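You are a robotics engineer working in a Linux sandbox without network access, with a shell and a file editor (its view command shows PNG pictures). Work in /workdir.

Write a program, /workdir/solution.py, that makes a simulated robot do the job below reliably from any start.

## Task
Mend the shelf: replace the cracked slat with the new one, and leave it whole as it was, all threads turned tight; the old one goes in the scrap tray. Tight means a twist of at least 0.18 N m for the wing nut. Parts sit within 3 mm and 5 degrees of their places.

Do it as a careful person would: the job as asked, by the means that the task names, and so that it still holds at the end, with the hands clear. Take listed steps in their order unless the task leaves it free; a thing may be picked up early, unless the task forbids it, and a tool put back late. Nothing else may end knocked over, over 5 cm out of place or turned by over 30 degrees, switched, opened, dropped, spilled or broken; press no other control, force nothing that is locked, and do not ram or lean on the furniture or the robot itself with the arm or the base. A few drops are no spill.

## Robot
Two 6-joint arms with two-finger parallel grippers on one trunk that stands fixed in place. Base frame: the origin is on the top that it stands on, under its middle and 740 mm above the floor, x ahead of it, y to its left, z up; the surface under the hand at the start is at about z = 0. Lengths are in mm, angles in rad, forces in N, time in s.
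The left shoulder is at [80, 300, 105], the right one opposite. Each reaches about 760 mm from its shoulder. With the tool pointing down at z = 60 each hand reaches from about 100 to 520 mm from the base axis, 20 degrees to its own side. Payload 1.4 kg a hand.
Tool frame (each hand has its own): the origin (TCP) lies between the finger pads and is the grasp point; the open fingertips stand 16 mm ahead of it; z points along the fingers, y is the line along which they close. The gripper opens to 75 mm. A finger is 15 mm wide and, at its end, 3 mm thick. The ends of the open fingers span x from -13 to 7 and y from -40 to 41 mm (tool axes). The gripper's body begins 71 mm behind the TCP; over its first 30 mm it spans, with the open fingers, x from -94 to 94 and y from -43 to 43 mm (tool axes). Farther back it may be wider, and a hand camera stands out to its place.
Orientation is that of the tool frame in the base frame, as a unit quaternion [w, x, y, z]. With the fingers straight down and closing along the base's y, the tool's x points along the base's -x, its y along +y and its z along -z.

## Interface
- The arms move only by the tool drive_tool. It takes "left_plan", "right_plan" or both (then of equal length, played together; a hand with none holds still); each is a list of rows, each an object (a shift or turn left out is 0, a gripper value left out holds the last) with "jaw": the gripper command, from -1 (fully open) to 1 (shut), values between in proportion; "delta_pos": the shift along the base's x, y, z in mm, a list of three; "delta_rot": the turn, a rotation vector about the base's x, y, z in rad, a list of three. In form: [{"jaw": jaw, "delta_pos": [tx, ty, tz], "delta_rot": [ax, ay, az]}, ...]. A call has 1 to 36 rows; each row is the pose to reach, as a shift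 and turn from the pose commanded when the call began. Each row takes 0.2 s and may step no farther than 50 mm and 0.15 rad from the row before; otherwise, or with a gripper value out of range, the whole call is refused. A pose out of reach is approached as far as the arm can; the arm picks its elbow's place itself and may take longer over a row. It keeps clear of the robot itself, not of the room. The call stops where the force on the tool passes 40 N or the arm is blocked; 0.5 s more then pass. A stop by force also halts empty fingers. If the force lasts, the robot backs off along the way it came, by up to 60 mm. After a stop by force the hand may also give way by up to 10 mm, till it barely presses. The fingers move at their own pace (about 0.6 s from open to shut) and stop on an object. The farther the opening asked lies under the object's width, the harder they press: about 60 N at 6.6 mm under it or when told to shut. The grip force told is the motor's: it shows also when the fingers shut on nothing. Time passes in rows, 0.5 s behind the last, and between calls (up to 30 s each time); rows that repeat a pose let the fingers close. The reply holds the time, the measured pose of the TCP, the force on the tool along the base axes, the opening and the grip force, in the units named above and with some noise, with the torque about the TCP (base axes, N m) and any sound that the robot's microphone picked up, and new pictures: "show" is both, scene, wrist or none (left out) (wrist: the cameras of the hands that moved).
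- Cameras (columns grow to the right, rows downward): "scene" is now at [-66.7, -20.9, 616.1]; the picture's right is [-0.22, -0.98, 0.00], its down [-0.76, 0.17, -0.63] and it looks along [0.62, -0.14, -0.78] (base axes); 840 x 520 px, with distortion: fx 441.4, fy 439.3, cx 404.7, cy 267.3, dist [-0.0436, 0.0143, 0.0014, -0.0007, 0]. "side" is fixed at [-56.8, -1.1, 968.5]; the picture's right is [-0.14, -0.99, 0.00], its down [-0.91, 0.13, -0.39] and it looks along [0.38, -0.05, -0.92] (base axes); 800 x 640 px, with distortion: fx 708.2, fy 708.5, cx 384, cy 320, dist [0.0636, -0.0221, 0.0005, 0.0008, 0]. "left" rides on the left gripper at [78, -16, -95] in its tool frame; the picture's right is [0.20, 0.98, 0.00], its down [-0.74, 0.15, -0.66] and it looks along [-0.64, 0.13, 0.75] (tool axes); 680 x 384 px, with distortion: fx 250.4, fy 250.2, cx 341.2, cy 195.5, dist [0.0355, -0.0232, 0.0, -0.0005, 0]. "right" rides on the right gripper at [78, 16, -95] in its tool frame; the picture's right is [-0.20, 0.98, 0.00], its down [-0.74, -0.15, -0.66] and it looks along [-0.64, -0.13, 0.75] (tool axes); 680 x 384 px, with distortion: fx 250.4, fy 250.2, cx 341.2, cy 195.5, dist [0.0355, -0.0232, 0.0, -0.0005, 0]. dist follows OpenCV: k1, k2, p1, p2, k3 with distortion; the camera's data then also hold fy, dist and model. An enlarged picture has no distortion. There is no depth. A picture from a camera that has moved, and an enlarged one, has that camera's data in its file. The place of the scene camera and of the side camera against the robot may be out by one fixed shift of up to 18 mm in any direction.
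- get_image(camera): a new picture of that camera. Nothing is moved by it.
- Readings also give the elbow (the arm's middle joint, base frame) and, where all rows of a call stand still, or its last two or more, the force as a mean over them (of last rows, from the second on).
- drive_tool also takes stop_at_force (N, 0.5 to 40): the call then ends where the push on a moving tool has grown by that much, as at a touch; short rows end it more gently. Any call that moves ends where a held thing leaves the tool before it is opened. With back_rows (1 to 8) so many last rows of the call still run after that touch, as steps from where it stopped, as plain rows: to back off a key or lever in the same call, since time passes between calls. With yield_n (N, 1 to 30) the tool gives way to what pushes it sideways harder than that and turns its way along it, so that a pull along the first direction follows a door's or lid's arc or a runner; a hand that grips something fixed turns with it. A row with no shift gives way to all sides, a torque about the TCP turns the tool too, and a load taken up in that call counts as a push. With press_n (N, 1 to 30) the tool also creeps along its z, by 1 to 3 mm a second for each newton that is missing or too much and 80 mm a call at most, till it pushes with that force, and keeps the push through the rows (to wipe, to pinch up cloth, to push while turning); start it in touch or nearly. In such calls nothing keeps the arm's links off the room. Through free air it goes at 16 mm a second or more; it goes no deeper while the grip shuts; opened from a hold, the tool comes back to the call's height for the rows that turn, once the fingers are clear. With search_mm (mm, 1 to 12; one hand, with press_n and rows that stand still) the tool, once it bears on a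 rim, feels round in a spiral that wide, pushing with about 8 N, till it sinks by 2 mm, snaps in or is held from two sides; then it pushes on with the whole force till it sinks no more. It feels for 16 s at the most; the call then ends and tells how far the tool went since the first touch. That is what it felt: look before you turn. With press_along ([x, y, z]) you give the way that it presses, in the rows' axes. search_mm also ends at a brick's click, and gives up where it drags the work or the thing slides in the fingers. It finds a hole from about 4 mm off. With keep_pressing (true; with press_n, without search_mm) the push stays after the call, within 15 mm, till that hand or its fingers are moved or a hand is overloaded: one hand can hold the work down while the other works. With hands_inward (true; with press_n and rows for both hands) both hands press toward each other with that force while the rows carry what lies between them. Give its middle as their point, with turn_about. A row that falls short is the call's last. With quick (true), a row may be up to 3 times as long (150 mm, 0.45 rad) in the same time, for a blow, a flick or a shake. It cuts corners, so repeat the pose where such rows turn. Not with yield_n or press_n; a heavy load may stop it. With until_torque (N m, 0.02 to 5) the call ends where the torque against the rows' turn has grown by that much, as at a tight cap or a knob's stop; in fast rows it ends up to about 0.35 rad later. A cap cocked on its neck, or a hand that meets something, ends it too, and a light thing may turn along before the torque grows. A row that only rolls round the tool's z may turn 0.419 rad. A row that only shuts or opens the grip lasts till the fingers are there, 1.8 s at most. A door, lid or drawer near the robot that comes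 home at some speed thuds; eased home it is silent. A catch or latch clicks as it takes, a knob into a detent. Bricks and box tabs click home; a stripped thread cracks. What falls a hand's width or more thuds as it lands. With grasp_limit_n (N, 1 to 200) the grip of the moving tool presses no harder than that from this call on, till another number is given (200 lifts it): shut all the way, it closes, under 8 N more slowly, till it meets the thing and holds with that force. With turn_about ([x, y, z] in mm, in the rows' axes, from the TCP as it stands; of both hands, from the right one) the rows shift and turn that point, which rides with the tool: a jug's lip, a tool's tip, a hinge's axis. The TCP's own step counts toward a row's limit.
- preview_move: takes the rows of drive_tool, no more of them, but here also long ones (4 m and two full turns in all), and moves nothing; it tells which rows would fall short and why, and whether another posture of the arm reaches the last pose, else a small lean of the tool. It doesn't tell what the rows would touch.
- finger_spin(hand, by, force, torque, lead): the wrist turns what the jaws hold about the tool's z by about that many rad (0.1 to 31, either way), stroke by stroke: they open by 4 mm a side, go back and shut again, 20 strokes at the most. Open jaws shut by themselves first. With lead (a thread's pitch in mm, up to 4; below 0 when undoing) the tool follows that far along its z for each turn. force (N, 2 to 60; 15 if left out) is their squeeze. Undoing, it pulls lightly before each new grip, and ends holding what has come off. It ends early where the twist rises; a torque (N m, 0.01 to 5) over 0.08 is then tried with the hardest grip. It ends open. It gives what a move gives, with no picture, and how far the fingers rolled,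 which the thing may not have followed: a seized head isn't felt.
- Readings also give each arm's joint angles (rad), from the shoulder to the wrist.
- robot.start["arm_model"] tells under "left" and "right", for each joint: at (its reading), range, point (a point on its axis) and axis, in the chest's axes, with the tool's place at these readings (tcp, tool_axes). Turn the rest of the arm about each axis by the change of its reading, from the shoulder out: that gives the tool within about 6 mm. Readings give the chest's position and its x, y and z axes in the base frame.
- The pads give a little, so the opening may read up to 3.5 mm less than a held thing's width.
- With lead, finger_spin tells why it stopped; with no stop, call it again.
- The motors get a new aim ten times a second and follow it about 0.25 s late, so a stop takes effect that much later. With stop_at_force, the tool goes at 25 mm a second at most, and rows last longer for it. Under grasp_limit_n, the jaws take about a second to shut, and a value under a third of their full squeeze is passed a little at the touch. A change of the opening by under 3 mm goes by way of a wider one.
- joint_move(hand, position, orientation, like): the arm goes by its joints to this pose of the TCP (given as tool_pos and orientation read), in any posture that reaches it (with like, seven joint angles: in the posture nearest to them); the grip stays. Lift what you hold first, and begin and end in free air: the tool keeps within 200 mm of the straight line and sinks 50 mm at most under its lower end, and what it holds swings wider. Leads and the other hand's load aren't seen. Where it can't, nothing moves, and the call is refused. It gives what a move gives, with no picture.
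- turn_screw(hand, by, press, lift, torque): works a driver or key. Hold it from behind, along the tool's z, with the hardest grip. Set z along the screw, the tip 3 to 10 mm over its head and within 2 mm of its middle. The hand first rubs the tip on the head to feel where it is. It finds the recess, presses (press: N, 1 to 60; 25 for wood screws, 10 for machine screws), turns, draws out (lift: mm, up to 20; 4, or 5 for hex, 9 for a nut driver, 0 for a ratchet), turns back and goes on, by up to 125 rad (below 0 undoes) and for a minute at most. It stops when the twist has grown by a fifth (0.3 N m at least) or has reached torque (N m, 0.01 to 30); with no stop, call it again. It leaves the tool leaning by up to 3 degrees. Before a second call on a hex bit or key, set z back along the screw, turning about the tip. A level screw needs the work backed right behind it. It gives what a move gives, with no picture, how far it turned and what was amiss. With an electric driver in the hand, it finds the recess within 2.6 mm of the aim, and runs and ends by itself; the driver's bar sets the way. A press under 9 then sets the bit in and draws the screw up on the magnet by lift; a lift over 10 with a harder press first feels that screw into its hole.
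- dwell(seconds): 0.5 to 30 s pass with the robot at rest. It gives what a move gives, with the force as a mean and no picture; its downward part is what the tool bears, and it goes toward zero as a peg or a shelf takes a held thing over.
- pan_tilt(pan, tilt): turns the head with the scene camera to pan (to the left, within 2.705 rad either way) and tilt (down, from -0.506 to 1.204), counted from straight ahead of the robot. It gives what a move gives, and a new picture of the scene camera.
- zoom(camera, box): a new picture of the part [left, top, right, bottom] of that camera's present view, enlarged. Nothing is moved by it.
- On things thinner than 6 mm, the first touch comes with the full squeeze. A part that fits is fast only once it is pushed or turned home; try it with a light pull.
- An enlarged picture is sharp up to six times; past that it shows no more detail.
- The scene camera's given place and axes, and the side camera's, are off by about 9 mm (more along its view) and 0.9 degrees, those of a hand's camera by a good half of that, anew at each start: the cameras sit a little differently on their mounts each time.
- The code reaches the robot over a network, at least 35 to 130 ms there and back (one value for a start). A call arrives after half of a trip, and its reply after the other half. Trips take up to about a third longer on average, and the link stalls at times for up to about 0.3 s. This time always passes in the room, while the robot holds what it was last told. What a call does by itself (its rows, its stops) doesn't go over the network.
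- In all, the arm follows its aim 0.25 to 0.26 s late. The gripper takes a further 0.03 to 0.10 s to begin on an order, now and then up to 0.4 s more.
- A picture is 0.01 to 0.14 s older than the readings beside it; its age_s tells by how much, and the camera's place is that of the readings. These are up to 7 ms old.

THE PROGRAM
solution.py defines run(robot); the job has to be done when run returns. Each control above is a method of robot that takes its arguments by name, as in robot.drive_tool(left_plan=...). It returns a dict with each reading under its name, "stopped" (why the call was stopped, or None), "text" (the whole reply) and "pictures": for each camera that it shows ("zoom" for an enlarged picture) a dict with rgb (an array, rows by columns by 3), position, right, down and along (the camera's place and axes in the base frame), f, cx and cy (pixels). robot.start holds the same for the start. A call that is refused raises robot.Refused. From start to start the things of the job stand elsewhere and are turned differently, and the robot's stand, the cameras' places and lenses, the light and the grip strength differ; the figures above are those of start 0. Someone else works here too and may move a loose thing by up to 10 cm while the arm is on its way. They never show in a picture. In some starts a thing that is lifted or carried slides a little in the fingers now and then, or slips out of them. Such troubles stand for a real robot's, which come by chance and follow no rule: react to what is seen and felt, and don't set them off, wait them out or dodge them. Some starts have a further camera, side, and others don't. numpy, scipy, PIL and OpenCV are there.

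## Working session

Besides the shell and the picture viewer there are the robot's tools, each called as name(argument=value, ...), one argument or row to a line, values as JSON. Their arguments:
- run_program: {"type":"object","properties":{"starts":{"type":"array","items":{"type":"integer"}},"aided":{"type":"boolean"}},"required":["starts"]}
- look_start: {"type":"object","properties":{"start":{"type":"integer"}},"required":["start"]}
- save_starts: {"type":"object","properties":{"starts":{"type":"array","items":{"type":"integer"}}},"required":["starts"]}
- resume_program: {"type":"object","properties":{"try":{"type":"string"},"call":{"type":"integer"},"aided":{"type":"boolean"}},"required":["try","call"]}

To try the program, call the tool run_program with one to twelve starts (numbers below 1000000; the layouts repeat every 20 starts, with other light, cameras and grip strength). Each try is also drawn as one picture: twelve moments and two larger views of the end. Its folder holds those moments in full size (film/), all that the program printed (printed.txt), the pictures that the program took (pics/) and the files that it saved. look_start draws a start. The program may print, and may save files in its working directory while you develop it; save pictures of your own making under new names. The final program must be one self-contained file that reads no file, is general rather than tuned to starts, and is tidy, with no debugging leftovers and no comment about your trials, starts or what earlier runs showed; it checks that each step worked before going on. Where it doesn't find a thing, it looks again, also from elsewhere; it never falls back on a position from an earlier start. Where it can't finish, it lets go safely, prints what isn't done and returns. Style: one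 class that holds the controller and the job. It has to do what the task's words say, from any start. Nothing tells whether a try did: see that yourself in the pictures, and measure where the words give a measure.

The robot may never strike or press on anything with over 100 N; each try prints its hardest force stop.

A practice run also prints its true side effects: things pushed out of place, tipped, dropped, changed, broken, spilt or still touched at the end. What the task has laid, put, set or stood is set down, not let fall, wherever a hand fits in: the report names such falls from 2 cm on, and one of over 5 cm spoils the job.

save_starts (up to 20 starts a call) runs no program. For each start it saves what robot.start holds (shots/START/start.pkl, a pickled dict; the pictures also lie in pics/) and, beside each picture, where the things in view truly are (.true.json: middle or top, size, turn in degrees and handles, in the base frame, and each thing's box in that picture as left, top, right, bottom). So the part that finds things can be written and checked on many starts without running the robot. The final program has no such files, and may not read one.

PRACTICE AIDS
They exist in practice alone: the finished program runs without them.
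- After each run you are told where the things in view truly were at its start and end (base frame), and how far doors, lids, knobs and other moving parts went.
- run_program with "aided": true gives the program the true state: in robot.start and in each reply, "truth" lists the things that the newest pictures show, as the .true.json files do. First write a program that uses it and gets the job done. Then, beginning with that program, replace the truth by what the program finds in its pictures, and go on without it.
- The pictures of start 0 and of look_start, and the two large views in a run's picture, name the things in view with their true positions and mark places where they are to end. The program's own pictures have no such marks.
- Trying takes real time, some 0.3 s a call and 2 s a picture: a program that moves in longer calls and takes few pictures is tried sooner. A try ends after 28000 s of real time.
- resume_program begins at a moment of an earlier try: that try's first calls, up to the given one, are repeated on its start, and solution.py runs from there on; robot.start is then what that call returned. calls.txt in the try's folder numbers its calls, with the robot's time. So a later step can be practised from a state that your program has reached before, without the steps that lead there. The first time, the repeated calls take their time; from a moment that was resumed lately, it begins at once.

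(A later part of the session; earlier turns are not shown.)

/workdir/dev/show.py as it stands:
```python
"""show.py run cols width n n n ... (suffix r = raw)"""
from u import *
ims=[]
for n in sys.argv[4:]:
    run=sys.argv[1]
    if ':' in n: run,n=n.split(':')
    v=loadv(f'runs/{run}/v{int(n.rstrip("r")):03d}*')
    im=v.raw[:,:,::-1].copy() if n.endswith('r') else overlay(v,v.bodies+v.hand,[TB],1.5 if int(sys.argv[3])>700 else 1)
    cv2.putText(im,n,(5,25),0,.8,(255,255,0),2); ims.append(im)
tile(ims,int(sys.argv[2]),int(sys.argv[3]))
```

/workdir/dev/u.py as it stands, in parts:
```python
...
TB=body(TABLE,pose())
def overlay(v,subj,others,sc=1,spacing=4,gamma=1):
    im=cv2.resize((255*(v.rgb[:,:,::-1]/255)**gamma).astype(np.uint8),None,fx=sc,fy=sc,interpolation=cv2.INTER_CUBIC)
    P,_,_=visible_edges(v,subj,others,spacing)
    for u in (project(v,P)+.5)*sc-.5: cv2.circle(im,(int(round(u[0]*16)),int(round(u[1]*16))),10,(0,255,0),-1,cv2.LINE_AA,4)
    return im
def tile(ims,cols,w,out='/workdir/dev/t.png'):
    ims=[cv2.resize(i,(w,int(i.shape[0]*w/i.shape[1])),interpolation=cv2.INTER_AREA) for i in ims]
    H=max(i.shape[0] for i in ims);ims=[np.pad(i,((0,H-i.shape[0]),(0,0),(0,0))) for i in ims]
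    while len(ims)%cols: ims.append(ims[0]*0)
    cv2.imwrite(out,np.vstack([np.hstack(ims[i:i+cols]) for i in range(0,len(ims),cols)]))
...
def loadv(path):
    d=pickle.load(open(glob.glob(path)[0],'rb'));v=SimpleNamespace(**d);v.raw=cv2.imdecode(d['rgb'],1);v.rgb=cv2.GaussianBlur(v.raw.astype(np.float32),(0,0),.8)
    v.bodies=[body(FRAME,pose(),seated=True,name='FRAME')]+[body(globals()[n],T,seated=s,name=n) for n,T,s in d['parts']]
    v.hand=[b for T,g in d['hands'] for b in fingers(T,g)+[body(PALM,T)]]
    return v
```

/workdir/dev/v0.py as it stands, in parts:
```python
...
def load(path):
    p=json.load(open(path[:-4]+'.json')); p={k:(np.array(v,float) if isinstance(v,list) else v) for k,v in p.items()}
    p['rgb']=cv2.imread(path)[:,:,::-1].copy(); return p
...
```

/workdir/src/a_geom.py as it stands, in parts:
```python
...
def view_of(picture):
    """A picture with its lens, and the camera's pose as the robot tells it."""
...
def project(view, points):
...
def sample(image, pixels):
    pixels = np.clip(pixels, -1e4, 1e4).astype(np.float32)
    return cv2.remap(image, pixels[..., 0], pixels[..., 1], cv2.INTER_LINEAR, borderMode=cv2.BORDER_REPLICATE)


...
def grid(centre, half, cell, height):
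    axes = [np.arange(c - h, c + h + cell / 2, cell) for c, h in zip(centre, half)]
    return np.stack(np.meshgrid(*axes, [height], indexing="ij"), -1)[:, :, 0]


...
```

```bash
cd /workdir && cat > dev/L <<'E'
#!/bin/bash
# L run from to : log lines by call number
awk -v a=$2 -v b=$3 '$1>=a && $1<=b' /workdir/runs/$1/log.txt | grep -v 'look v.*True' | cut -c1-175; echo
E
chmod +x dev/L; dev/L 008_start6 396 416; dev/L 008_start0 305 332 | grep -v 'ease\|reach'; dev/L 008_start1 515 540; dev/L 008_start9 345 390 | grep -v reach
```

```text
396 1033s     fit v111 slat True 0.79/77 0.67/66 [-1.4 -32.4 23.5 y0.1 t3.4] true [ 15. -33.  20.] y0 t3
397 1041s    < jiggle None [-1.4 -33.9 23.8 y-0.1 t0.9] true [ 16. -34.  20.] y0 t3 gap 43.0 F [-2.3 -0.6  3.2] Tz -0.04
398 1043s    < ease None [ 0.2  2.2  8.6  0.7 -0.3  0.1][-1.6 -33.7 23.6 y0.1 t0.8] true [ 16. -34.  20.] y0 t3 gap 43.0 F [-0.3 -0.1  4.9] Tz 0.00
401 1047s     fit v112 slat True 0.45/46 0.75/79 [-1.5 -33.4 23.4 y0.1 t4.2] true [ 16. -34.  20.] y0 t3
401 1047s   > pick slat
403 1051s     fit v113 slat True 0.76/66 0.78/66 [-1.4 -33.4 23.4 y0.2 t4.2] true [ 16. -34.  20.] y0 t3
404 1054s    < reach None [-0.4  0.7  2.   0.2 -0.2 -0. ]
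405 1057s    < ease None [ 0.5 -0.7  1.5  0.1 -0.1 -0.2] gap 59.1 F [ 1.5  1.5 -0.1] Tz -0.03
406 1057s     fit v114 slat True 0.62/63 0.68/69 [-1.7 -33.5 23.6 y0.2 t4.1] true [ 16. -34.  20.] y0 t3
407 1061s    < reach None [-0.  -0.9  0.4 -0.2  0.1 -0. ]
408 1062s    < grasp None [-1.7 -33.5 23.6 y0.2 t4.1] true [ 16. -35.  20.] y0 t3 gap 42.8 F [-1.8 -1.2  0. ] Tz 0.04
409 1066s     < ease None [-1.9 -0.9 -4.1 -0.7  0.7 -0.1][-3.8 -34.1 33.4 y0.2 t3.4] true [ 14. -36.  31.] y0 t3 gap 42.8 F [1.2 1.7 0.4] Tz 0.04
410 1066s    < lifts True [-3.2 -34.8 33.4 y0.2 t3.4] true [ 14. -36.  31.] y0 t3 gap 42.8 F [1.2 1.7 0.4] Tz 0.04
411 1068s    < hoist None [-2.9 -36.1 79.1 y0.2 t3.3] true [ 13. -36.  76.] y0 t3 gap 42.8 F [-0.2 -0.5 -1.8] Tz -0.03
411 1068s   > place right
412 1072s    < bring_over None [0.1 -32.9 41.2 y-0.1 t0.1] true [ 17. -33.  42.] y0 t1 gap 42.8 F [-0.4 -0.1 -0.2] Tz -0.01
413 1072s     fit v116 slat True 0.68/61 0.72/67 [0.1 -32.5 42.3 y-0.3 t0.8] true [ 17. -33.  42.] y0 t1
416 1080s    < reach None [ 0.4 -0.3 -0.1 -0.   0.1  0.1]

305 800s     fit v95 batten True 0.72/93 0.74/95 [-94.1 0.4 32.4 y-0.0 t0.0] true [-93.   0.  32.] y0 t0
307 805s    < grasp None [-94.1 0.4 32.4 y-0.0 t0.0] true [-94.   0.  32.] y0 t0 gap 27.6 F [-0.6 -0.9  0.1] Tz 0.03
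309 808s    < lifts True [-94.6 -0.3 43.4 y0.1 t0.6] true [-95.  -1.  42.] y0 t1 gap 27.6 F [-1.8  0.1 -1.7] Tz -0.08
310 810s    !! SETBACK in hoist the batten slipped out of the fingers
310 810s   > empty_hand
312 815s   > search batten
314 822s     on_table 0.29 [-66.3 28.4 0.0 y6.0 t0.0]
314 822s     choose v97 batten True 0.82/136 guess [-94.3 0.4 33.5 y0.2 t0.8] [-94.8 -0.8 32.8 y0.2 t1.1] true [-94.   0.  32.] y0 t0
314 822s   > pick batten
316 830s     fit v98 batten True 0.74/73 0.78/83 [-94.0 -2.9 32.8 y-0.3 t1.0] true [-94.   0.  32.] y0 t0
319 836s     fit v99 batten True 0.64/76 0.70/84 [-94.1 -3.0 32.9 y-0.1 t0.9] true [-94.   0.  32.] y0 t0
320 838s    < grasp None [-94.1 -3.0 32.9 y-0.1 t0.9] true [-94.   0.  32.] y0 t0 gap 27.2 F [0.6 1.5 1.1] Tz -0.05
322 841s    < lifts True [-94.5 -4.2 43.0 y0.1 t0.3] true [-95.  -1.  41.] y0 t1 gap 27.2 F [ 2.1  1.7 -1.4] Tz 0.01
323 843s    < hoist None [-94.9 -4.5 80.7 y0.1 t0.2] true [-95.  -2.  78.] y0 t1 gap 27.2 F [-2. -2. -5.] Tz 0.06
323 843s   > place right
324 847s    < bring_over None [-163.0 -1.5 8.6 y-0.1 t0.5] true [-163.    1.    5.] y0 t1 gap 27.2 F [-2.1 -0.3 -1.2] Tz -0.05
325 847s     fit v101 batten True 0.88/103 [-163.4 -1.5 9.7 y-0.2 t0.8] true [-163.    1.    5.] y0 t1
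332 863s     fit v102 batten True 0.95/114 [-160.3 2.9 1.8 y0.2 t0.6] true [-159.    5.    0.] y0 t0
332 863s == checkpoint 9
332 863s  > set_aside batten
332 863s   > pick batten

515 1219s      < ease None [-0.8 -0.9 -2.2 -0.3  0.2  0.2][22.6 33.1 44.5 y-0.6 t0.2] true [23. 32. 44.] y0 t0 gap 14.6 F [-2.1 -1.2 -1.5] Tz -0.02
516 1219s     < lifts True [23.4 33.3 43.9 y-0.7 t0.2] true [23. 32. 44.] y0 t0 gap 14.6 F [-2.1 -1.2 -1.5] Tz -0.02
517 1221s     < hoist None [23.1 34.1 73.5 y-0.7 t0.7] true [24. 32. 74.] y0 t0 gap 14.6 F [ 0.   0.1 -0.4] Tz 0.06
518 1226s    < bring_over None [93.1 -0.8 69.9 y42.8 t0.5] true [93. -2. 69.] y44 t1 gap 14.6 F [-1.1 -1.2 -1.3] Tz 0.03
520 1226s     fit v151 wing nut True 0.92/104 [92.5 -1.3 70.0 y42.9 t0.5] true [93. -2. 69.] y44 t1
523 1234s    < reach None [ 0.4 -1.4 -1.4  0.   0.  -0. ]
524 1237s    < ease None [-0.4  1.2  5.2  0.4 -0.4  0.2][93.7 1.3 61.6 y42.7 t0.6] true [95.  0. 61.] y43 t0 gap 14.5 F [2.7 2.3 1.1] Tz 0.09
526 1237s     fit v153 wing nut True 0.96/107 [94.2 0.5 62.0 y42.7 t0.6] true [95.  0. 61.] y43 t0
527 1244s    < jiggle None [94.5 0.3 62.0 y42.3 t0.8] true [95.  0. 61.] y43 t0 gap 14.5 F [1.7 1.7 1. ] Tz -0.02
529 1254s    < ease None [-0.5  0.1  5.2 -0.4 -0.1  0.2][94.1 0.2 61.8 y-102.5 t1.2] true [95.  0. 61.] y258 t0 gap 14.5 F [-3.1 -3.6 -1.1] Tz 0.01
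530 1254s     !! drive_tool stopped in row 11 (right hand): the force on the tool passed its limit at 40 N (the readings are from after the stop); the commanded pose is now th
530 1256s     < ease stopped in row 11 (right hand): the force on the tool passed its limit at 40 N (the readings are from after the stop); the commanded pose is now the measu
531 1258s     < ease None [ 0.8 -0.4  0.1  0.1 -0.2 -1. ][94.9 -0.1 61.8 y-103.4 t1.0] true [95.  1. 61.] y257 t0 gap 14.5 F [-3.2 -0.8 -0.8] Tz 0.05
531 1258s    < lifts False [94.9 -0.1 61.8 y-103.4 t1.0] true [95.  1. 61.] y257 t0 gap 14.5 F [-3.2 -0.8 -0.8] Tz 0.05
532 1259s   > tighten wing nut
534 1265s     nut v154 True 0.95/98 [93.7 0.8 61.5 y-102.2 t0.0] true [95.  1. 61.] y258 t0
536 1269s     nut v155 True 0.96/116 [93.8 0.4 61.9 y-101.2 t0.1] true [95.  1. 61.] y258 t0
537 1271s    < grasp None [93.8 0.4 61.9 y-101.2 t0.1] true [95.  1. 61.] y257 t0 gap 39.9 F [-5.2 -4.4 -0.6] Tz 0.00
538 1275s    < twist None -113 [92.3 2.0 61.3 y145.3 t0.8] true [95.  1. 60.] y144 t0 gap 39.9 F [-10.   -8.5  -0.6] Tz 0.13

347 859s    < grasp None [94.4 0.2 32.2 y0.0 t0.2] true [94. -2. 32.] y0 t0 gap 27.7 F [ 0.   0.3 -0.4] Tz 0.01
348 862s     < ease None [ 0.1 -0.6  0.8 -0.2  0.1  0. ][92.9 -0.4 46.9 y0.2 t0.1] true [94. -2. 47.] y0 t0 gap 27.7 F [0.3 1.1 0.1] Tz -0.02
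349 862s    < lifts True [93.1 0.3 47.2 y0.2 t0.1] true [94. -2. 47.] y0 t0 gap 27.7 F [0.3 1.1 0.1] Tz -0.02
350 864s    < hoist None [92.6 -0.0 83.2 y0.2 t0.1] true [93. -2. 83.] y0 t0 gap 27.7 F [-10.8  -5.9  -5.2] Tz -0.02
350 864s   > place right
351 870s    < bring_over None [-21.9 -99.2 42.6 y-89.9 t0.7] true [ -23. -101.   40.] y270 t1 gap 27.7 F [-1.2 -1.5 -1.1] Tz -0.01
352 870s     fit v103 batten True 0.46/43 0.36/39 [-22.7 -100.6 43.3 y-90.0 t1.0] true [ -23. -101.   40.] y270 t1
354 876s    < ease None [ 0.5  0.2  5.8  0.  -0.2  0.2][-19.5 -98.8 32.8 y-89.8 t0.2] true [-21. -99.  32.] y-90 t0 gap 27.7 F [-0.9  0.4  4.2] Tz -0.01
357 881s     fit v104 batten False 0.31/47 0.42/21 [-19.5 -98.8 32.8 y-89.8 t0.2] true [-21. -99.  32.] y-90 t0
357 881s   !! SETBACK in place the batten is not where it was laid
357 881s   > empty_hand
359 886s   > search batten
361 893s     on_table 0.59 [-35.5 -66.8 0.0 y96.0 t0.0]
361 893s     choose v105 batten False 0.22/7 guess [-35.5 -66.8 0.0 y96.0 t0.0] [-19.5 -98.8 32.8 y-89.8 t0.2] true [-21. -99.  32.] y-90 t0
361 893s     choose v105 batten True 0.77/171 guess [-19.5 -98.8 32.3 y-89.8 t0.2] [-20.8 -98.2 32.7 y-89.7 t1.4] true [-21. -99.  32.] y-90 t0
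361 893s == checkpoint 10
361 893s  > scrap_old_slat
361 893s   > pick cracked slat
364 907s     fit v106 cracked slat True 0.87/70 [0.1 -33.1 19.9 y0.1 t0.0] true [  1. -34.  20.] y0 t0
366 914s    < ease None [0.5 0.7 0.5 0.1 0.1 0.1] gap 59.2 F [ 0.7 -0.9 -0.9] Tz -0.01
367 914s     fit v107 cracked slat True 0.83/78 [0.2 -33.2 19.8 y0.0 t0.1] true [  1. -34.  20.] y0 t0
368 916s    < grasp None [0.2 -33.2 19.8 y0.0 t0.1] true [  1. -34.  20.] y0 t0 gap 43.2 F [ 2.7 -3.7  1. ] Tz -0.02
369 919s     < ease None [-0.2  0.8  0.5  0.1  0.   0.1][-0.1 -32.1 34.4 y0.2 t0.1] true [  0. -33.  34.] y0 t0 gap 43.2 F [1.5 0.1 0.7] Tz 0.02
370 919s    < lifts True [-0.0 -31.8 34.2 y0.2 t0.1] true [  0. -33.  34.] y0 t0 gap 43.2 F [1.5 0.1 0.7] Tz 0.02
371 921s    < hoist None [0.1 -31.9 87.7 y0.1 t0.8] true [  0. -33.  87.] y0 t1 gap 43.2 F [-2.7  4.5 -3. ] Tz -0.03
371 921s   > place left
372 928s    < bring_over None [0.9 378.9 55.3 y-0.1 t0.9] true [  4. 376.  58.] y0 t0 gap 43.2 F [-1.2 -0.7  0. ] Tz -0.02
373 928s     fit v109 scrap tray True 0.60/68 0.66/102 [-0.3 381.8 -3.0 y-0.1 t1.3] true [  5. 380.   0.] y0 t0
374 932s    < bring_over None [-2.7 381.4 50.2 y-0.1 t1.3] true [ -5. 379.  48.] y0 t1 gap 43.2 F [-2.   0.2 -2. ] Tz 0.04
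375 932s     fit v110 cracked slat True 0.77/77 0.81/79 [-1.5 381.6 50.3 y-0.1 t1.4] true [ -5. 379.  48.] y0 t1
378 941s    < ease None [ 0.8 -0.   2.3  0.1 -0.5 -0. ][0.7 381.7 38.0 y-0.1 t1.3] true [ -3. 379.  38.] y0 t1 gap 43.2 F [-1.   0.7  0.4] Tz -0.04
379 943s    < ease None [ 0.2 -0.8  0.7  0.1 -0.2  0.1][0.0 381.0 29.8 y0.0 t1.3] true [ -4. 378.  29.] y0 t1 gap 43.2 F [ 0.6 -0.1  1.4] Tz 0.00
380 946s    < ease None [-0.   0.2  0.4  0.1 -0.3 -0. ][-0.2 382.0 21.4 y-0.1 t1.3] true [ -4. 379.  20.] y0 t1 gap 43.2 F [ 0.3  0.7 -0.7] Tz 0.02
381 948s    < ease None [-0.   0.1  1.1 -0.  -0.1  0.1][-0.3 381.9 13.5 y0.0 t1.2] true [ -4. 379.  12.] y0 t1 gap 43.2 F [-1.  -0.3 -0.6] Tz 0.00
382 951s    < ease None [ 0.3 -0.4  1.9  0.  -0.2 -0. ][0.1 381.3 6.5 y-0.1 t1.2] true [ -3. 378.   5.] y0 t1 gap 43.2 F [1.7 0.5 0.7] Tz -0.03
383 953s    < ease None [ 2.3 -0.6  6.1 -0.1 -0.6  0.1][2.2 381.2 4.0 y-0.0 t1.1] true [ -1. 378.   4.] y0 t1 gap 43.2 F [ 2.  -0.4  4.1] Tz 0.00
383 953s   !! SETBACK in place the cracked slat does not go down
383 953s   > empty_hand
384 957s     < ease None [-1.1 -0.5 -1.8  0.1  0.2  0. ][1.1 380.8 14.1 y0.0 t1.2] true [ -3. 378.  13.] y0 t1 gap 43.2 F [ 1.7 -0.1 -1.9] Tz -0.03
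385 957s      look v111 l x1.0 False 0.71/52 [-0.1 -0.1  0.   0.   0.  -0. ]
385 957s    < lifts True [1.0 380.6 14.1 y-0.0 t1.2] true [ -3. 378.  13.] y0 t1 gap 43.2 F [ 1.7 -0.1 -1.9] Tz -0.03
386 960s    < hoist None [1.9 380.7 79.4 y0.0 t1.3] true [ -2. 378.  78.] y0 t1 gap 43.2 F [-0.5  0.9 -2.7] Tz -0.02
386 960s    > place left
387 964s     < bring_over None [-55.2 348.6 33.0 y-0.4 t2.0] true [-59. 347.  24.] y0 t4 gap 43.2 F [-3.8  2.8 18.9] Tz -0.07
388 964s      fit v112 cracked slat True 0.42/48 0.76/90 [-56.9 347.7 32.6 y-0.5 t3.0] true [-59. 347.  24.] y0 t4
389 964s     !! drive_tool stopped in row 3 (left hand): the force on the tool passed its limit at 53 N (the readings are from after the stop); the commanded pose is now the m
390 968s     < ease None [ 5.5 -4.2  9.8 -0.9 -1.4 -0.5][-54.1 345.2 36.6 y-0.5 t1.7] true [-56. 344.  28.] y0 t2 gap 43.2 F [-5.   0.  16.6] Tz -0.15
390 968s    !! SETBACK in place the cracked slat does not go down
```

```bash
cd /workdir && cat > dev/e21.py <<'E'
import re,glob,sys,numpy as np
pat=re.compile(r'^(\d+) (\d+)s +< (\w+) .*\[(\S+) (\S+) (\S+) y(\S+) t(\S+)\] true \[ *(\S+) +(\S+) +(\S+) *\] y(\S+) t(\S+) gap (\S+)')
for f in sorted(glob.glob(f'runs/{sys.argv[1]}_start*/log.txt')):
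    last=None;name=''
    for l in open(f):
        if '> pick' in l or '> unscrew' in l or '> tighten' in l: name=l.split('>')[1].strip(); last=None
        m=pat.match(l)
        if not m: continue
        v=np.array([float(x) for x in m.groups()[3:]])
        d=v[5:10]-v[:5]; d[3]=(d[3]+90)%180-90
        if 'collar' in name: d[3]=0
        if last is not None and m.group(3)!='grasp' and (np.abs(d-last)>[4.5,4.5,5.5,4,3.5]).any(): print(f[5:16],m.group(1),name,m.group(3),(d-last).round(1),'gap',v[10])
        last=d
E
python3 dev/e21.py 008; dev/L 008_start6 372 392 | grep -v 'reach'; dev/L 008_start3 718 727;  dev/L 008_start9 391 412 | grep -v 'reach\|look'
```

```text
008_start0/ 434 pick slat bring_over [ 0.8  1.1 -0.8 -0.1  8.4] gap 43.5
008_start12 366 pick cracked slat bring_over [-6.6  0.3 -2.9  0.  -0.2] gap 43.1
008_start19 480 pick batten bring_over [-3.5  4.5  1.9 -0.3  2.4] gap 27.1
008_start19 485 pick batten ease [ 0.5 -5.   4.   0.3 -1.1] gap 27.1
008_start3/ 706 tighten wing nut draw_tight [ 0.1  0.7  0.4  4.2 -0.4] gap 14.7
008_start6/ 289 pick batten bring_over [-0.9 -0.1 -9.5  0.3  3. ] gap 27.7
008_start6/ 292 pick batten ease [ 1.2  2.4 11.1 -0.4 -1.7] gap 27.7
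008_start6/ 307 pick batten hoist [  0.2   0.1 -12.9  -0.2   3.8] gap 27.6
008_start6/ 313 pick batten ease [ 0.2  0.3  9.2 -0.2 -3.5] gap 27.6
008_start6/ 373 pick slat bring_over [ 2.7 -9.4 -0.2  0.5  0.5] gap 43.0
008_start6/ 449 pick slat bring_over [-17.9  19.4   0.2   0.3  -0.7] gap 42.8
008_start6/ 469 pick slat bring_over [-5.1  5.7  9.4  0.5  0.9] gap 43.0
008_start6/ 492 pick slat bring_over [-0.9  0.4  5.6  0.4  0. ] gap 43.2
008_start8/ 499 pick slat hoist [  2.7  -0.3 -53.7  -0.1  30.2] gap 42.8
008_start8/ 500 pick slat bring_over [  0.4  -1.8  40.1   0.4 -27.1] gap 42.8
008_start9/ 374 pick cracked slat bring_over [-5.4  0.5 -4.9  0.   0.6] gap 43.2
008_start9/ 387 pick cracked slat bring_over [ 0.1  1.1 -7.6  0.4  2.3] gap 43.2
372 964s    < hoist None [-40.7 -296.5 80.5 y36.4 t0.9] true [ -28. -288.   80.] y36 t1 gap 43.3 F [-0.9  0.5 -2.2] Tz 0.03
372 964s   > place right
373 970s    < bring_over None [-1.4 -33.1 41.7 y-0.1 t0.4] true [ 14. -34.  41.] y0 t1 gap 43.0 F [-2.2 -0.9 -0.7] Tz -0.01
374 970s     fit v104 slat True 0.49/46 0.56/53 [-0.9 -32.9 42.1 y-0.2 t0.1] true [ 14. -34.  41.] y0 t1
376 975s    < ease None [ 2.6  2.8  2.9  0.6 -0.5  0.1][2.8 -30.1 30.5 y0.1 t0.7] true [ 19. -31.  31.] y0 t0 gap 43.0 F [0.1 0.5 1.7] Tz 0.05
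377 978s    < ease None [ 2.6  3.2  8.1  0.9 -0.9  0.3][2.9 -29.5 29.5 y0.3 t1.3] true [ 19. -31.  31.] y0 t0 gap 43.0 F [ 0.7 -0.8  5.2] Tz 0.01
378 978s     fit v105 slat True 0.79/72 0.85/78 [3.7 -30.2 30.1 y0.2 t1.1] true [ 19. -31.  31.] y0 t0
379 985s    < jiggle None [2.5 -33.0 27.8 y-0.2 t1.7] true [ 17. -33.  27.] y0 t1 gap 43.0 F [-2.3 -1.8  1.9] Tz 0.02
380 987s    < ease None [ 5.3  2.3  7.8  0.8 -1.7  0.1][2.9 -32.7 26.7 y-0.1 t1.9] true [ 17. -33.  24.] y0 t2 gap 43.0 F [1.3 1.8 3.6] Tz 0.01
381 987s     fit v106 slat True 0.75/69 0.83/77 [2.9 -32.5 26.6 y-0.0 t2.5] true [ 17. -33.  24.] y0 t2
382 994s    < jiggle None [2.1 -32.6 25.1 y-0.2 t2.1] true [ 17. -33.  21.] y0 t3 gap 43.0 F [-1.9 -0.9  1.3] Tz 0.05
383 997s    < ease None [ 6.6  2.9  7.9  0.7 -2.  -0. ][2.3 -32.5 24.0 y-0.2 t2.1] true [ 17. -33.  20.] y0 t3 gap 43.0 F [ 0.5 -0.5  4.2] Tz 0.00
384 997s     fit v107 slat True 0.75/70 0.85/78 [2.2 -32.6 24.0 y-0.1 t3.7] true [ 17. -33.  20.] y0 t3
385 1004s    < jiggle None [-0.5 -33.0 24.3 y0.1 t1.6] true [ 15. -34.  20.] y0 t3 gap 43.0 F [-0.3  0.4  3.7] Tz -0.03
386 1006s    < ease None [ 4.1  2.8  8.9  0.8 -1.5  0.1][-0.4 -33.0 24.2 y0.1 t1.6] true [ 15. -34.  20.] y0 t3 gap 43.0 F [1.6 1.7 5.6] Tz -0.04
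387 1006s     fit v108 slat True 0.77/72 0.77/71 [-0.5 -33.1 23.9 y0.1 t3.4] true [ 15. -34.  20.] y0 t3
388 1013s    < jiggle None [-1.4 -33.5 24.0 y-0.3 t1.2] true [ 14. -34.  20.] y0 t3 gap 43.0 F [-1.7 -1.   2.5] Tz -0.04
389 1015s    < ease None [ 3.   2.   8.9  0.8 -0.9 -0.2][-1.3 -33.7 23.9 y-0.3 t1.2] true [ 14. -34.  20.] y0 t3 gap 43.0 F [-0.2 -0.3  4.5] Tz -0.01
390 1015s     fit v109 slat True 0.78/74 0.87/82 [-1.5 -33.0 23.8 y-0.3 t3.6] true [ 14. -34.  20.] y0 t3
391 1022s    < jiggle None [-0.3 -33.2 24.2 y0.1 t1.5] true [ 16. -34.  20.] y0 t3 gap 43.0 F [-0.7 -0.2  3. ] Tz -0.06
392 1024s    < ease None [ 2.7  2.6  8.9  0.9 -1.1 -0.1][-0.3 -33.1 24.1 y0.1 t1.4] true [ 16. -34.  20.] y0 t3 gap 43.0 F [0.9 1.2 5.1] Tz -0.03

718 1681s     < reach None [-0.1 -0.4 -1.3  0.   0.1 -0.1]
719 1682s     < grasp None [-47.3 35.4 32.1 y0.2 t0.4] true [-47.  34.  32.] y-2 t1 gap 14.8 F [-0.2  0.1  0. ] Tz 0.01
720 1685s      < ease None [-1.6 -0.6 -4.1 -0.6  0.5 -0.1][-48.9 34.6 41.9 y0.0 t0.3] true [-49.  33.  42.] y-2 t2 gap 14.8 F [-1.8 -1.8 -1.9] Tz 0.00
721 1685s     < lifts True [-49.3 34.5 42.1 y0.0 t0.3] true [-49.  33.  42.] y-2 t2 gap 14.8 F [-1.8 -1.8 -1.9] Tz 0.00
722 1687s     !! SETBACK in hoist the wing nut slipped out of the fingers
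722 1687s   > empty_hand
724 1692s   > search wing nut
727 1697s     choose v210 wing nut False 0.39/45 0.35/39 0.28/35 guess [-49.1 35.4 32.0 y0.0 t0.0] [-49.1 35.4 68.6 y0.0 t0.6] true [-28.   6.  -6.] y247 t124

392 973s   > search cracked slat
394 980s     on_table 0.69 [-50.1 329.2 0.0 y6.0 t0.0]
394 980s     choose v113 cracked slat False 0.33/30 guess [-50.1 329.2 0.0 y6.0 t0.0] [-54.1 345.2 36.6 y-0.5 t1.7] true [-48. 343.   4.] y0 t11
394 980s     choose v113 cracked slat True 0.57/70 guess [-54.1 345.2 35.2 y-0.5 t1.7] [-46.2 347.9 35.8 y4.9 t5.5] true [-48. 343.   4.] y0 t11
394 980s   > search scrap tray
397 990s     on_table 0.86 [19.7 381.8 0.0 y0.0 t0.0]
397 990s     choose v114 scrap tray False 0.53/69 guess [19.7 381.8 0.0 y0.0 t0.0] [-0.3 381.8 -3.0 y-0.1 t1.3] true [ 19. 375.   0.] y0 t0
397 990s     choose v114 scrap tray False 0.44/165 guess [-0.3 381.8 51.6 y-0.1 t1.3] [-0.3 381.8 -3.0 y-0.1 t1.3] true [ 19. 375.   0.] y0 t0
399 999s     on_table 0.87 [19.7 381.8 0.0 y0.0 t0.0]
399 999s     choose v115 scrap tray False 0.55/86 guess [19.7 381.8 0.0 y0.0 t0.0] [-0.3 381.8 -3.0 y-0.1 t1.3] true [ 19. 375.   0.] y0 t0
399 999s     choose v115 scrap tray False 0.25/54 guess [-0.3 381.8 51.6 y-0.1 t1.3] [-0.3 381.8 -3.0 y-0.1 t1.3] true [ 19. 375.   0.] y0 t0
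401 1005s     on_table 0.88 [19.7 381.8 0.0 y0.0 t0.0]
401 1005s     choose v116 scrap tray False 0.62/100 guess [19.7 381.8 0.0 y0.0 t0.0] [-0.3 381.8 -3.0 y-0.1 t1.3] true [ 19. 375.   0.] y0 t0
401 1005s     choose v116 scrap tray False 0.38/107 guess [-0.3 381.8 51.6 y-0.1 t1.3] [-0.3 381.8 -3.0 y-0.1 t1.3] true [ 19. 375.   0.] y0 t0
403 1010s     on_table 0.86 [14.0 376.0 0.0 y0.0 t0.0]
404 1010s     on_table 0.87 [22.0 384.0 0.0 y0.0 t0.0]
405 1010s     on_table 0.81 [14.0 368.0 0.0 y0.0 t0.0]
406 1010s     on_table 0.70 [30.0 376.0 0.0 y0.0 t0.0]
408 1023s     on_table 0.84 [18.0 380.0 0.0 y0.0 t0.0]
408 1023s     choose v117 scrap tray False 0.64/85 guess [18.0 380.0 0.0 y0.0 t0.0] [-0.3 381.8 -3.0 y-0.1 t1.3] true [ 19. 375.   0.] y0 t0
408 1023s     choose v117 scrap tray False 0.33/82 guess [30.0 376.0 48.0 y0.0 t0.0] [-0.3 381.8 -3.0 y-0.1 t1.3] true [ 19. 375.   0.] y0 t0
410 1032s     on_table 0.82 [22.0 384.0 0.0 y0.0 t0.0]
410 1032s     choose v118 scrap tray False 0.67/92 guess [22.0 384.0 0.0 y0.0 t0.0] [-0.3 381.8 -3.0 y-0.1 t1.3] true [ 19. 375.   0.] y0 t0
410 1032s     choose v118 scrap tray False 0.49/64 guess [30.0 376.0 48.0 y0.0 t0.0] [-0.3 381.8 -3.0 y-0.1 t1.3] true [ 19. 375.   0.] y0 t0
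412 1038s     on_table 0.87 [18.0 380.0 0.0 y0.0 t0.0]
412 1038s     choose v119 scrap tray False 0.61/106 guess [18.0 380.0 0.0 y0.0 t0.0] [-0.3 381.8 -3.0 y-0.1 t1.3] true [ 19. 375.   0.] y0 t0
412 1038s     choose v119 scrap tray False 0.21/49 guess [30.0 376.0 48.0 y0.0 t0.0] [-0.3 381.8 -3.0 y-0.1 t1.3] true [ 19. 375.   0.] y0 t0
```

```bash
cd /workdir/dev && cd .. && python3 dev/show.py 008_start8 3 560 141 143 144r 008_start6:105 008_start6:106 008_start6:108 008_start0:138 008_start0:141 008_start9:116
```

```text
(no output)
```

View /workdir/dev/t.png

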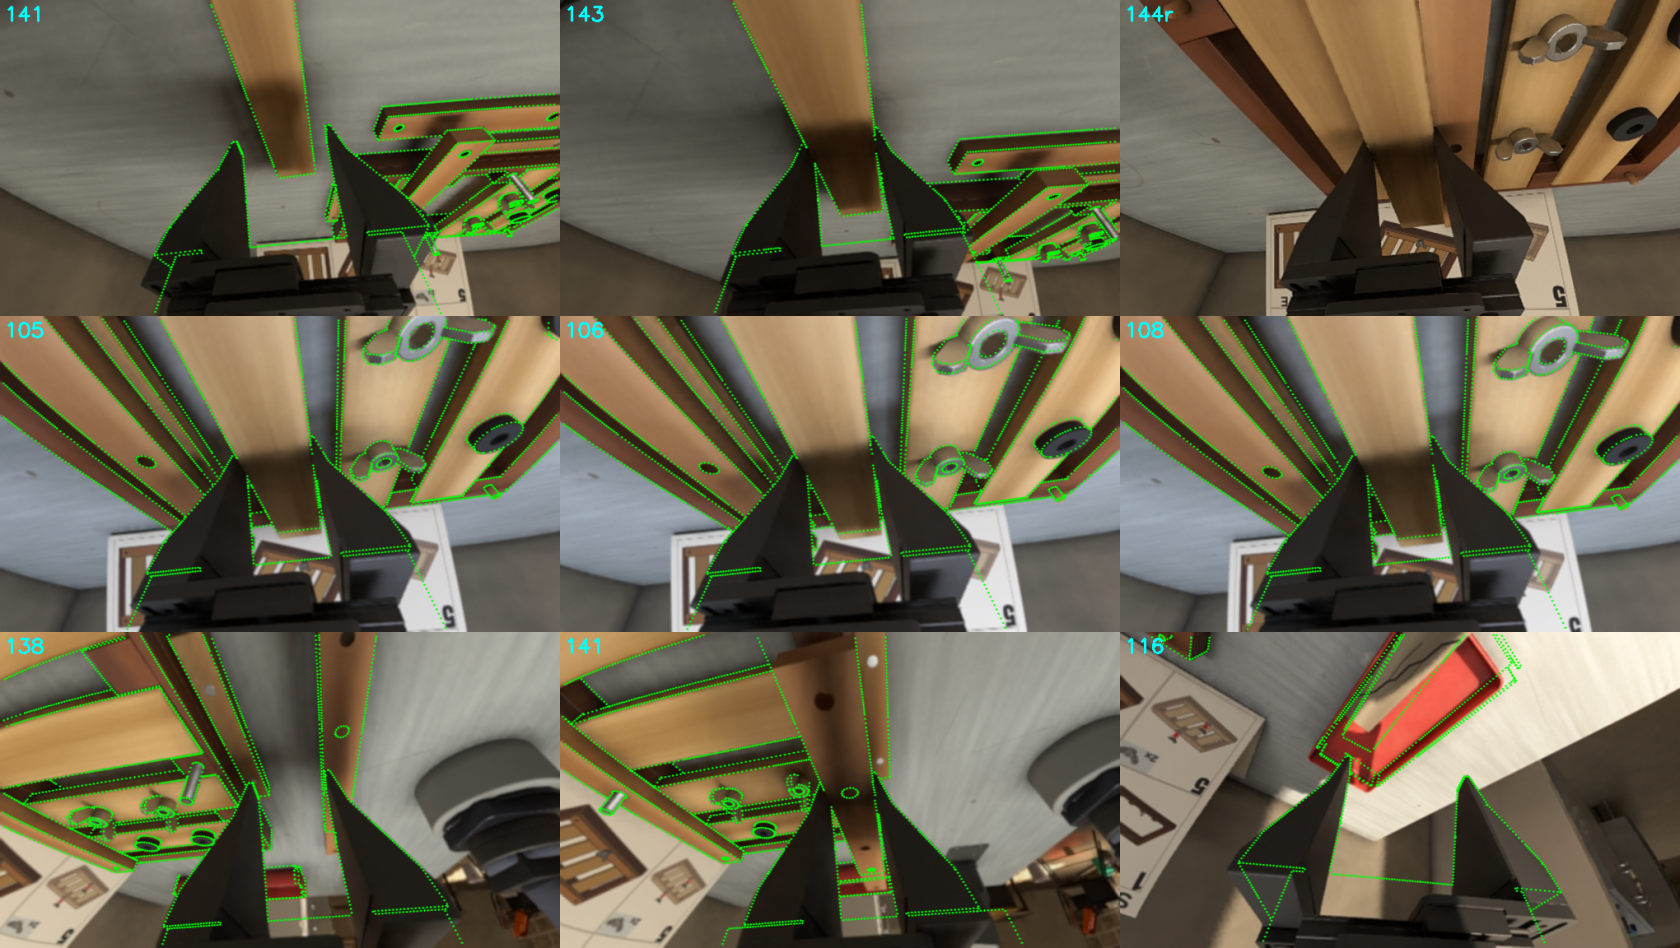

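```bash
cd /workdir; dev/L 008_start6 8 30 | grep -i 'slat\|on_table'; dev/L 008_start6 360 371 | grep fit; dev/L 008_start19 390 404 | grep -v 'reach\|ease'; cat dev/e19.py; sed -n 1,30p dev/e18.py
```

```text
9 32s   > search slat
11 41s     on_table 0.94 [-34.0 -288.0 0.0 y36.0 t0.0]
13 48s     on_table 0.95 [-50.0 -284.0 0.0 y36.0 t0.0]
13 48s     choose v5 slat True 0.85/56 guess [-50.0 -284.0 0.0 y36.0 t0.0] [-46.5 -288.2 -1.8 y37.3 t1.0] true [ -27. -288.    0.] y36 t0
15 55s     on_table 0.96 [6.0 384.0 0.0 y0.0 t0.0]
24 84s     on_table 0.94 [6.0 384.0 0.0 y0.0 t0.0]
362 938s     fit v100 cracked slat True 0.69/52 0.91/68 [14.3 382.1 0.9 y-0.3 t2.8] true [ 14. 380.   4.] y0 t0
365 948s     fit v101 slat True 0.00/0 0.83/79 [-39.7 -297.7 -1.3 y36.2 t1.1] true [ -27. -288.    0.] y36 t0
368 955s     fit v102 slat True 0.82/84 [-40.2 -297.7 -0.6 y36.2 t1.0] true [ -27. -288.    0.] y36 t0
391 946s     fit v109 cracked slat True 0.69/103 0.80/99 [9.1 388.8 6.9 y-2.4 t3.1] true [ 12. 387.   4.] y-2 t0
391 946s == checkpoint 11
391 946s  > seat slat
391 946s   > pick slat
394 956s     look v110 r x1.0 False 0.52/41 [ 0.7  0.2 -0.4  0.  -0.1  0.1]
394 956s     fit v110 slat False 0.00/0 0.00/0 [90.7 -303.2 -1.9 y-0.2 t0.4] true [ 105. -375.    0.] y179 t0
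394 956s   !! SETBACK in pick the slat is not where it was
394 956s   > empty_hand
396 960s   > search slat
398 968s     look v111 r x1.0 False 0.00/0 0.00/0 [ 0.  0. -0.  0. -0.  0.]
398 968s     on_table 0.98 [102.7 -371.2 0.0 y0.0 t0.0]
398 968s     choose v111 slat True 0.95/83 guess [102.7 -371.2 0.0 y0.0 t0.0] [105.2 -373.7 -0.4 y-1.2 t0.1] true [ 105. -375.    0.] y179 t0
398 968s   > pick slat
400 976s     look v112 r x1.0 False 0.00/0 0.00/0 [ 0.  0. -0.  0. -0.  0.]
400 976s     fit v112 slat True 0.96/85 [107.8 -374.8 -1.5 y-1.5 t0.2] true [ 105. -375.    0.] y179 t0

"""dry planning of all moves in all layouts"""
from e18 import *
for s in map(int,sys.argv[1:]):
    m,st,T,F=mk(s); t0=time.time()
    t=[t for t in T if t['name']=='slat' and t['centre'][2]<10][0]
    new=new_part('slat',(0,-33,20)); new.pose=pose((t['centre']-F)*(1,1,0),rot_z(np.radians(t['yaw']+90)))
    m.tray=new_part('scrap tray',(5,380,0)); m.parts+=[new,m.tray]; old=m.slats[1]
    out=f'{s}: '
    for pt,near in ((new.pose,0),(m.tray.pose,0),(pose((94,0,0)),1),(pose((-94,0,0)),1),(pose((0,-33,0)),0)):
        point=np.r_[pt[:2,3],32]; arm=min(m.arms,key=lambda a:norm(point-apply(m.base,a.foot)))
        out+=f'h{len(list(m.hover_poses(arm,m.nuts[0] if near else new,point,yaw_of(pt))))} '
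    m.working=m.arms[1]
    for nut,col,x in zip(m.nuts,m.collars,(-48,20)): nut.aside,col.aside=pose((x,33,32)),pose((x,99,32))
    m.battens[0].aside=pose((-162,0,0)); m.battens[1].aside=pose((-20,-99,32),rot_z(np.pi/2))
    for n in m.nuts:
        p=n.plan=m.plan_turning(n); m.working=p.arm; out+=f'{p.arm.name[0]}{np.degrees(p.lean):.0f}/{np.degrees(p.span):.0f}{"" if m.is_free(n,n.aside) else "!busy"} '; n.pose=n.aside
    def mv(part,goal):
        global out
        p=m.plan_move(part,part.pose,goal)
        if p is None:
            r=m.relay(part,goal); out+=f'relay{r.offset[:2,3]}{yaw_of(r.offset):.1f} '; mv(part,r.offset); return mv(part,goal)
        p.lean=np.pi-tilt_of(p.hand); m.working=p.arm; part.pose=m.handiest(p.arm,part,goal,p.hand)[1]
        out+=f'{part.name[0]}:{p.arm.name[0]}{np.degrees(p.lean):.0f},{np.degrees(p.hold.yaw):.0f},{p.hold.point[:2].sum():.0f}'+(f'(c{p.cost:.1f})' if p.cost-p.lean>.22 else '')+' '
    for p in m.collars+m.battens:
        if not m.is_free(p,p.aside): out+='!busy '
        mv(p,p.aside)
    mv(old,pose((5,380,4))); mv(new,new.home)
    for p in m.battens[::-1]+m.collars[::-1]: mv(p,p.home)
    for n in m.nuts[::-1]:
        g=m.plan_move(n,n.pose,n.pose,[n.plan.arm],[n.plan.lean]); out+=f'n{np.degrees(g.hold.yaw):.0f} '
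    print(out,'%.0fs'%(time.time()-t0),flush=True)
from u import *
class R:
    def __init__(s,st): s.start=st
def mk(s):
    st=pickle.load(open(f'shots/{s}/start.pkl','rb'))
    m=ShelfMender(R(st)); m.find_shelf()
    T=sum([json.load(open(f))['things'] for f in glob.glob(f'shots/{s}/pics/*s[ci]*.true.json')],[])
    F=np.array([t for t in T if t['name']=='shelf frame'][0]['centre'])*(1,1,0)
    return m,st,T,F
if __name__=='__main__':
  for s in range(20):
    m,st,T,F=mk(s); t0=time.time()
    v=view_of(st['pictures']['scene']); v.pose=m.head@v.pose
    out=f'{s} base err {(inv(m.base)[:2,3]-F[:2]).round()} '
    for name in ('slat','scrap tray'):
        p=new_part(name,(0,0,0)); sc,g=m.on_table(v,p,((-30,0),(320,560)))
        t=[t for t in T if t['name']==name and (name!='slat' or t['centre'][2]<10)]
        out+=f'| {name} {sc:.2f} '+(f"{(g[:2,3]-(t[0].get('centre',t[0].get('top'))-F)[:2]).round()} {wrap(np.degrees(yaw_of(g))-t[0]['yaw']-90,180):.0f}" if t else str(g[:2,3]))
    print(out,'%.1fs'%(time.time()-t0),[ (a.rest[:2,3].round(),round(m.room(a,a.rest),2)) for a in m.arms])
```

View /workdir/runs/008_start6/film.png

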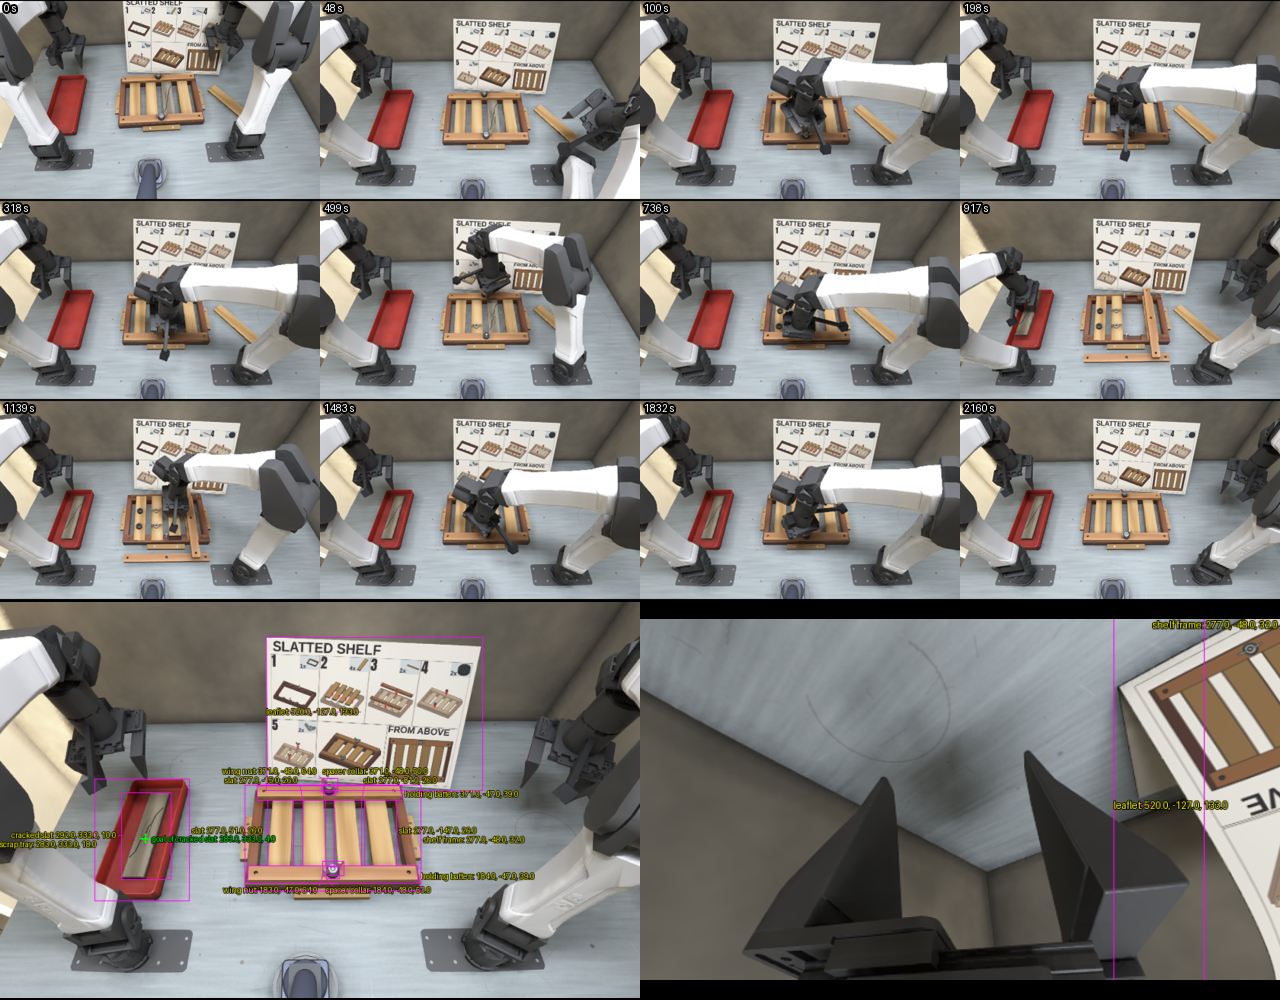

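```bash
cd /workdir && grep -n 'v[2-5] ' runs/008_start6/log.txt | cut -c1-150 | head; cat > dev/e22.py <<'E'
from u import *
ims=[]
for run,n in (('008_start6',5),('008_start6',101),('008_start19',5)):
    v=loadv(f'runs/{run}/v{n:03d}*'); ims.append(overlay(v,v.bodies+v.hand,[TB]))
for s in (0,4,6):
    st=pickle.load(open(f'shots/{s}/start.pkl','rb'))
    k='side' if 'side' in st['pictures'] else 'scene'
    v=view_of(st['pictures'][k]); P=grid((130,0),(270,480),1.5,0)
    im=sample(v.rgb,project(v,P))[::-1,::-1,::-1].astype(np.uint8).copy()
    for x in range(-100,401,100): cv2.line(im,(0,int((400-x)/1.5)),(999,int((400-x)/1.5)),(0,255,0) if x else (0,0,255),1)
    for y in range(-400,401,100): cv2.line(im,(int((480-y)/1.5),0),(int((480-y)/1.5),999),(0,255,0) if y else (0,0,255),1)
    ims.append(im)
tile(ims,3,600)
E
python3 dev/e22.py
```

```text
5:5 19s     look v2 r x1.0 True 0.75/605 [-4.1  7.5 -1.4  1.2  0.5 -2.8]
6:7 25s     look v3 r x1.0 True 0.53/440 [ 0.1  0.8 -0.8 -0.3 -0.2 -0.1]
7:9 32s     look v4 r x1.0 True 0.66/621 [ 0.8 -0.3  0.2  0.1  0.  -0.1]
10:13 48s     look v5 r x1.0 False 0.42/17 0.43/14 [-0.2  0.  -0.  -0.   0.   0.1]
12:13 48s     choose v5 slat True 0.85/56 guess [-50.0 -284.0 0.0 y36.0 t0.0] [-46.5 -288.2 -1.8 y37.3 t1.0] true [ -27. -288.    0.] y36 t0
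```

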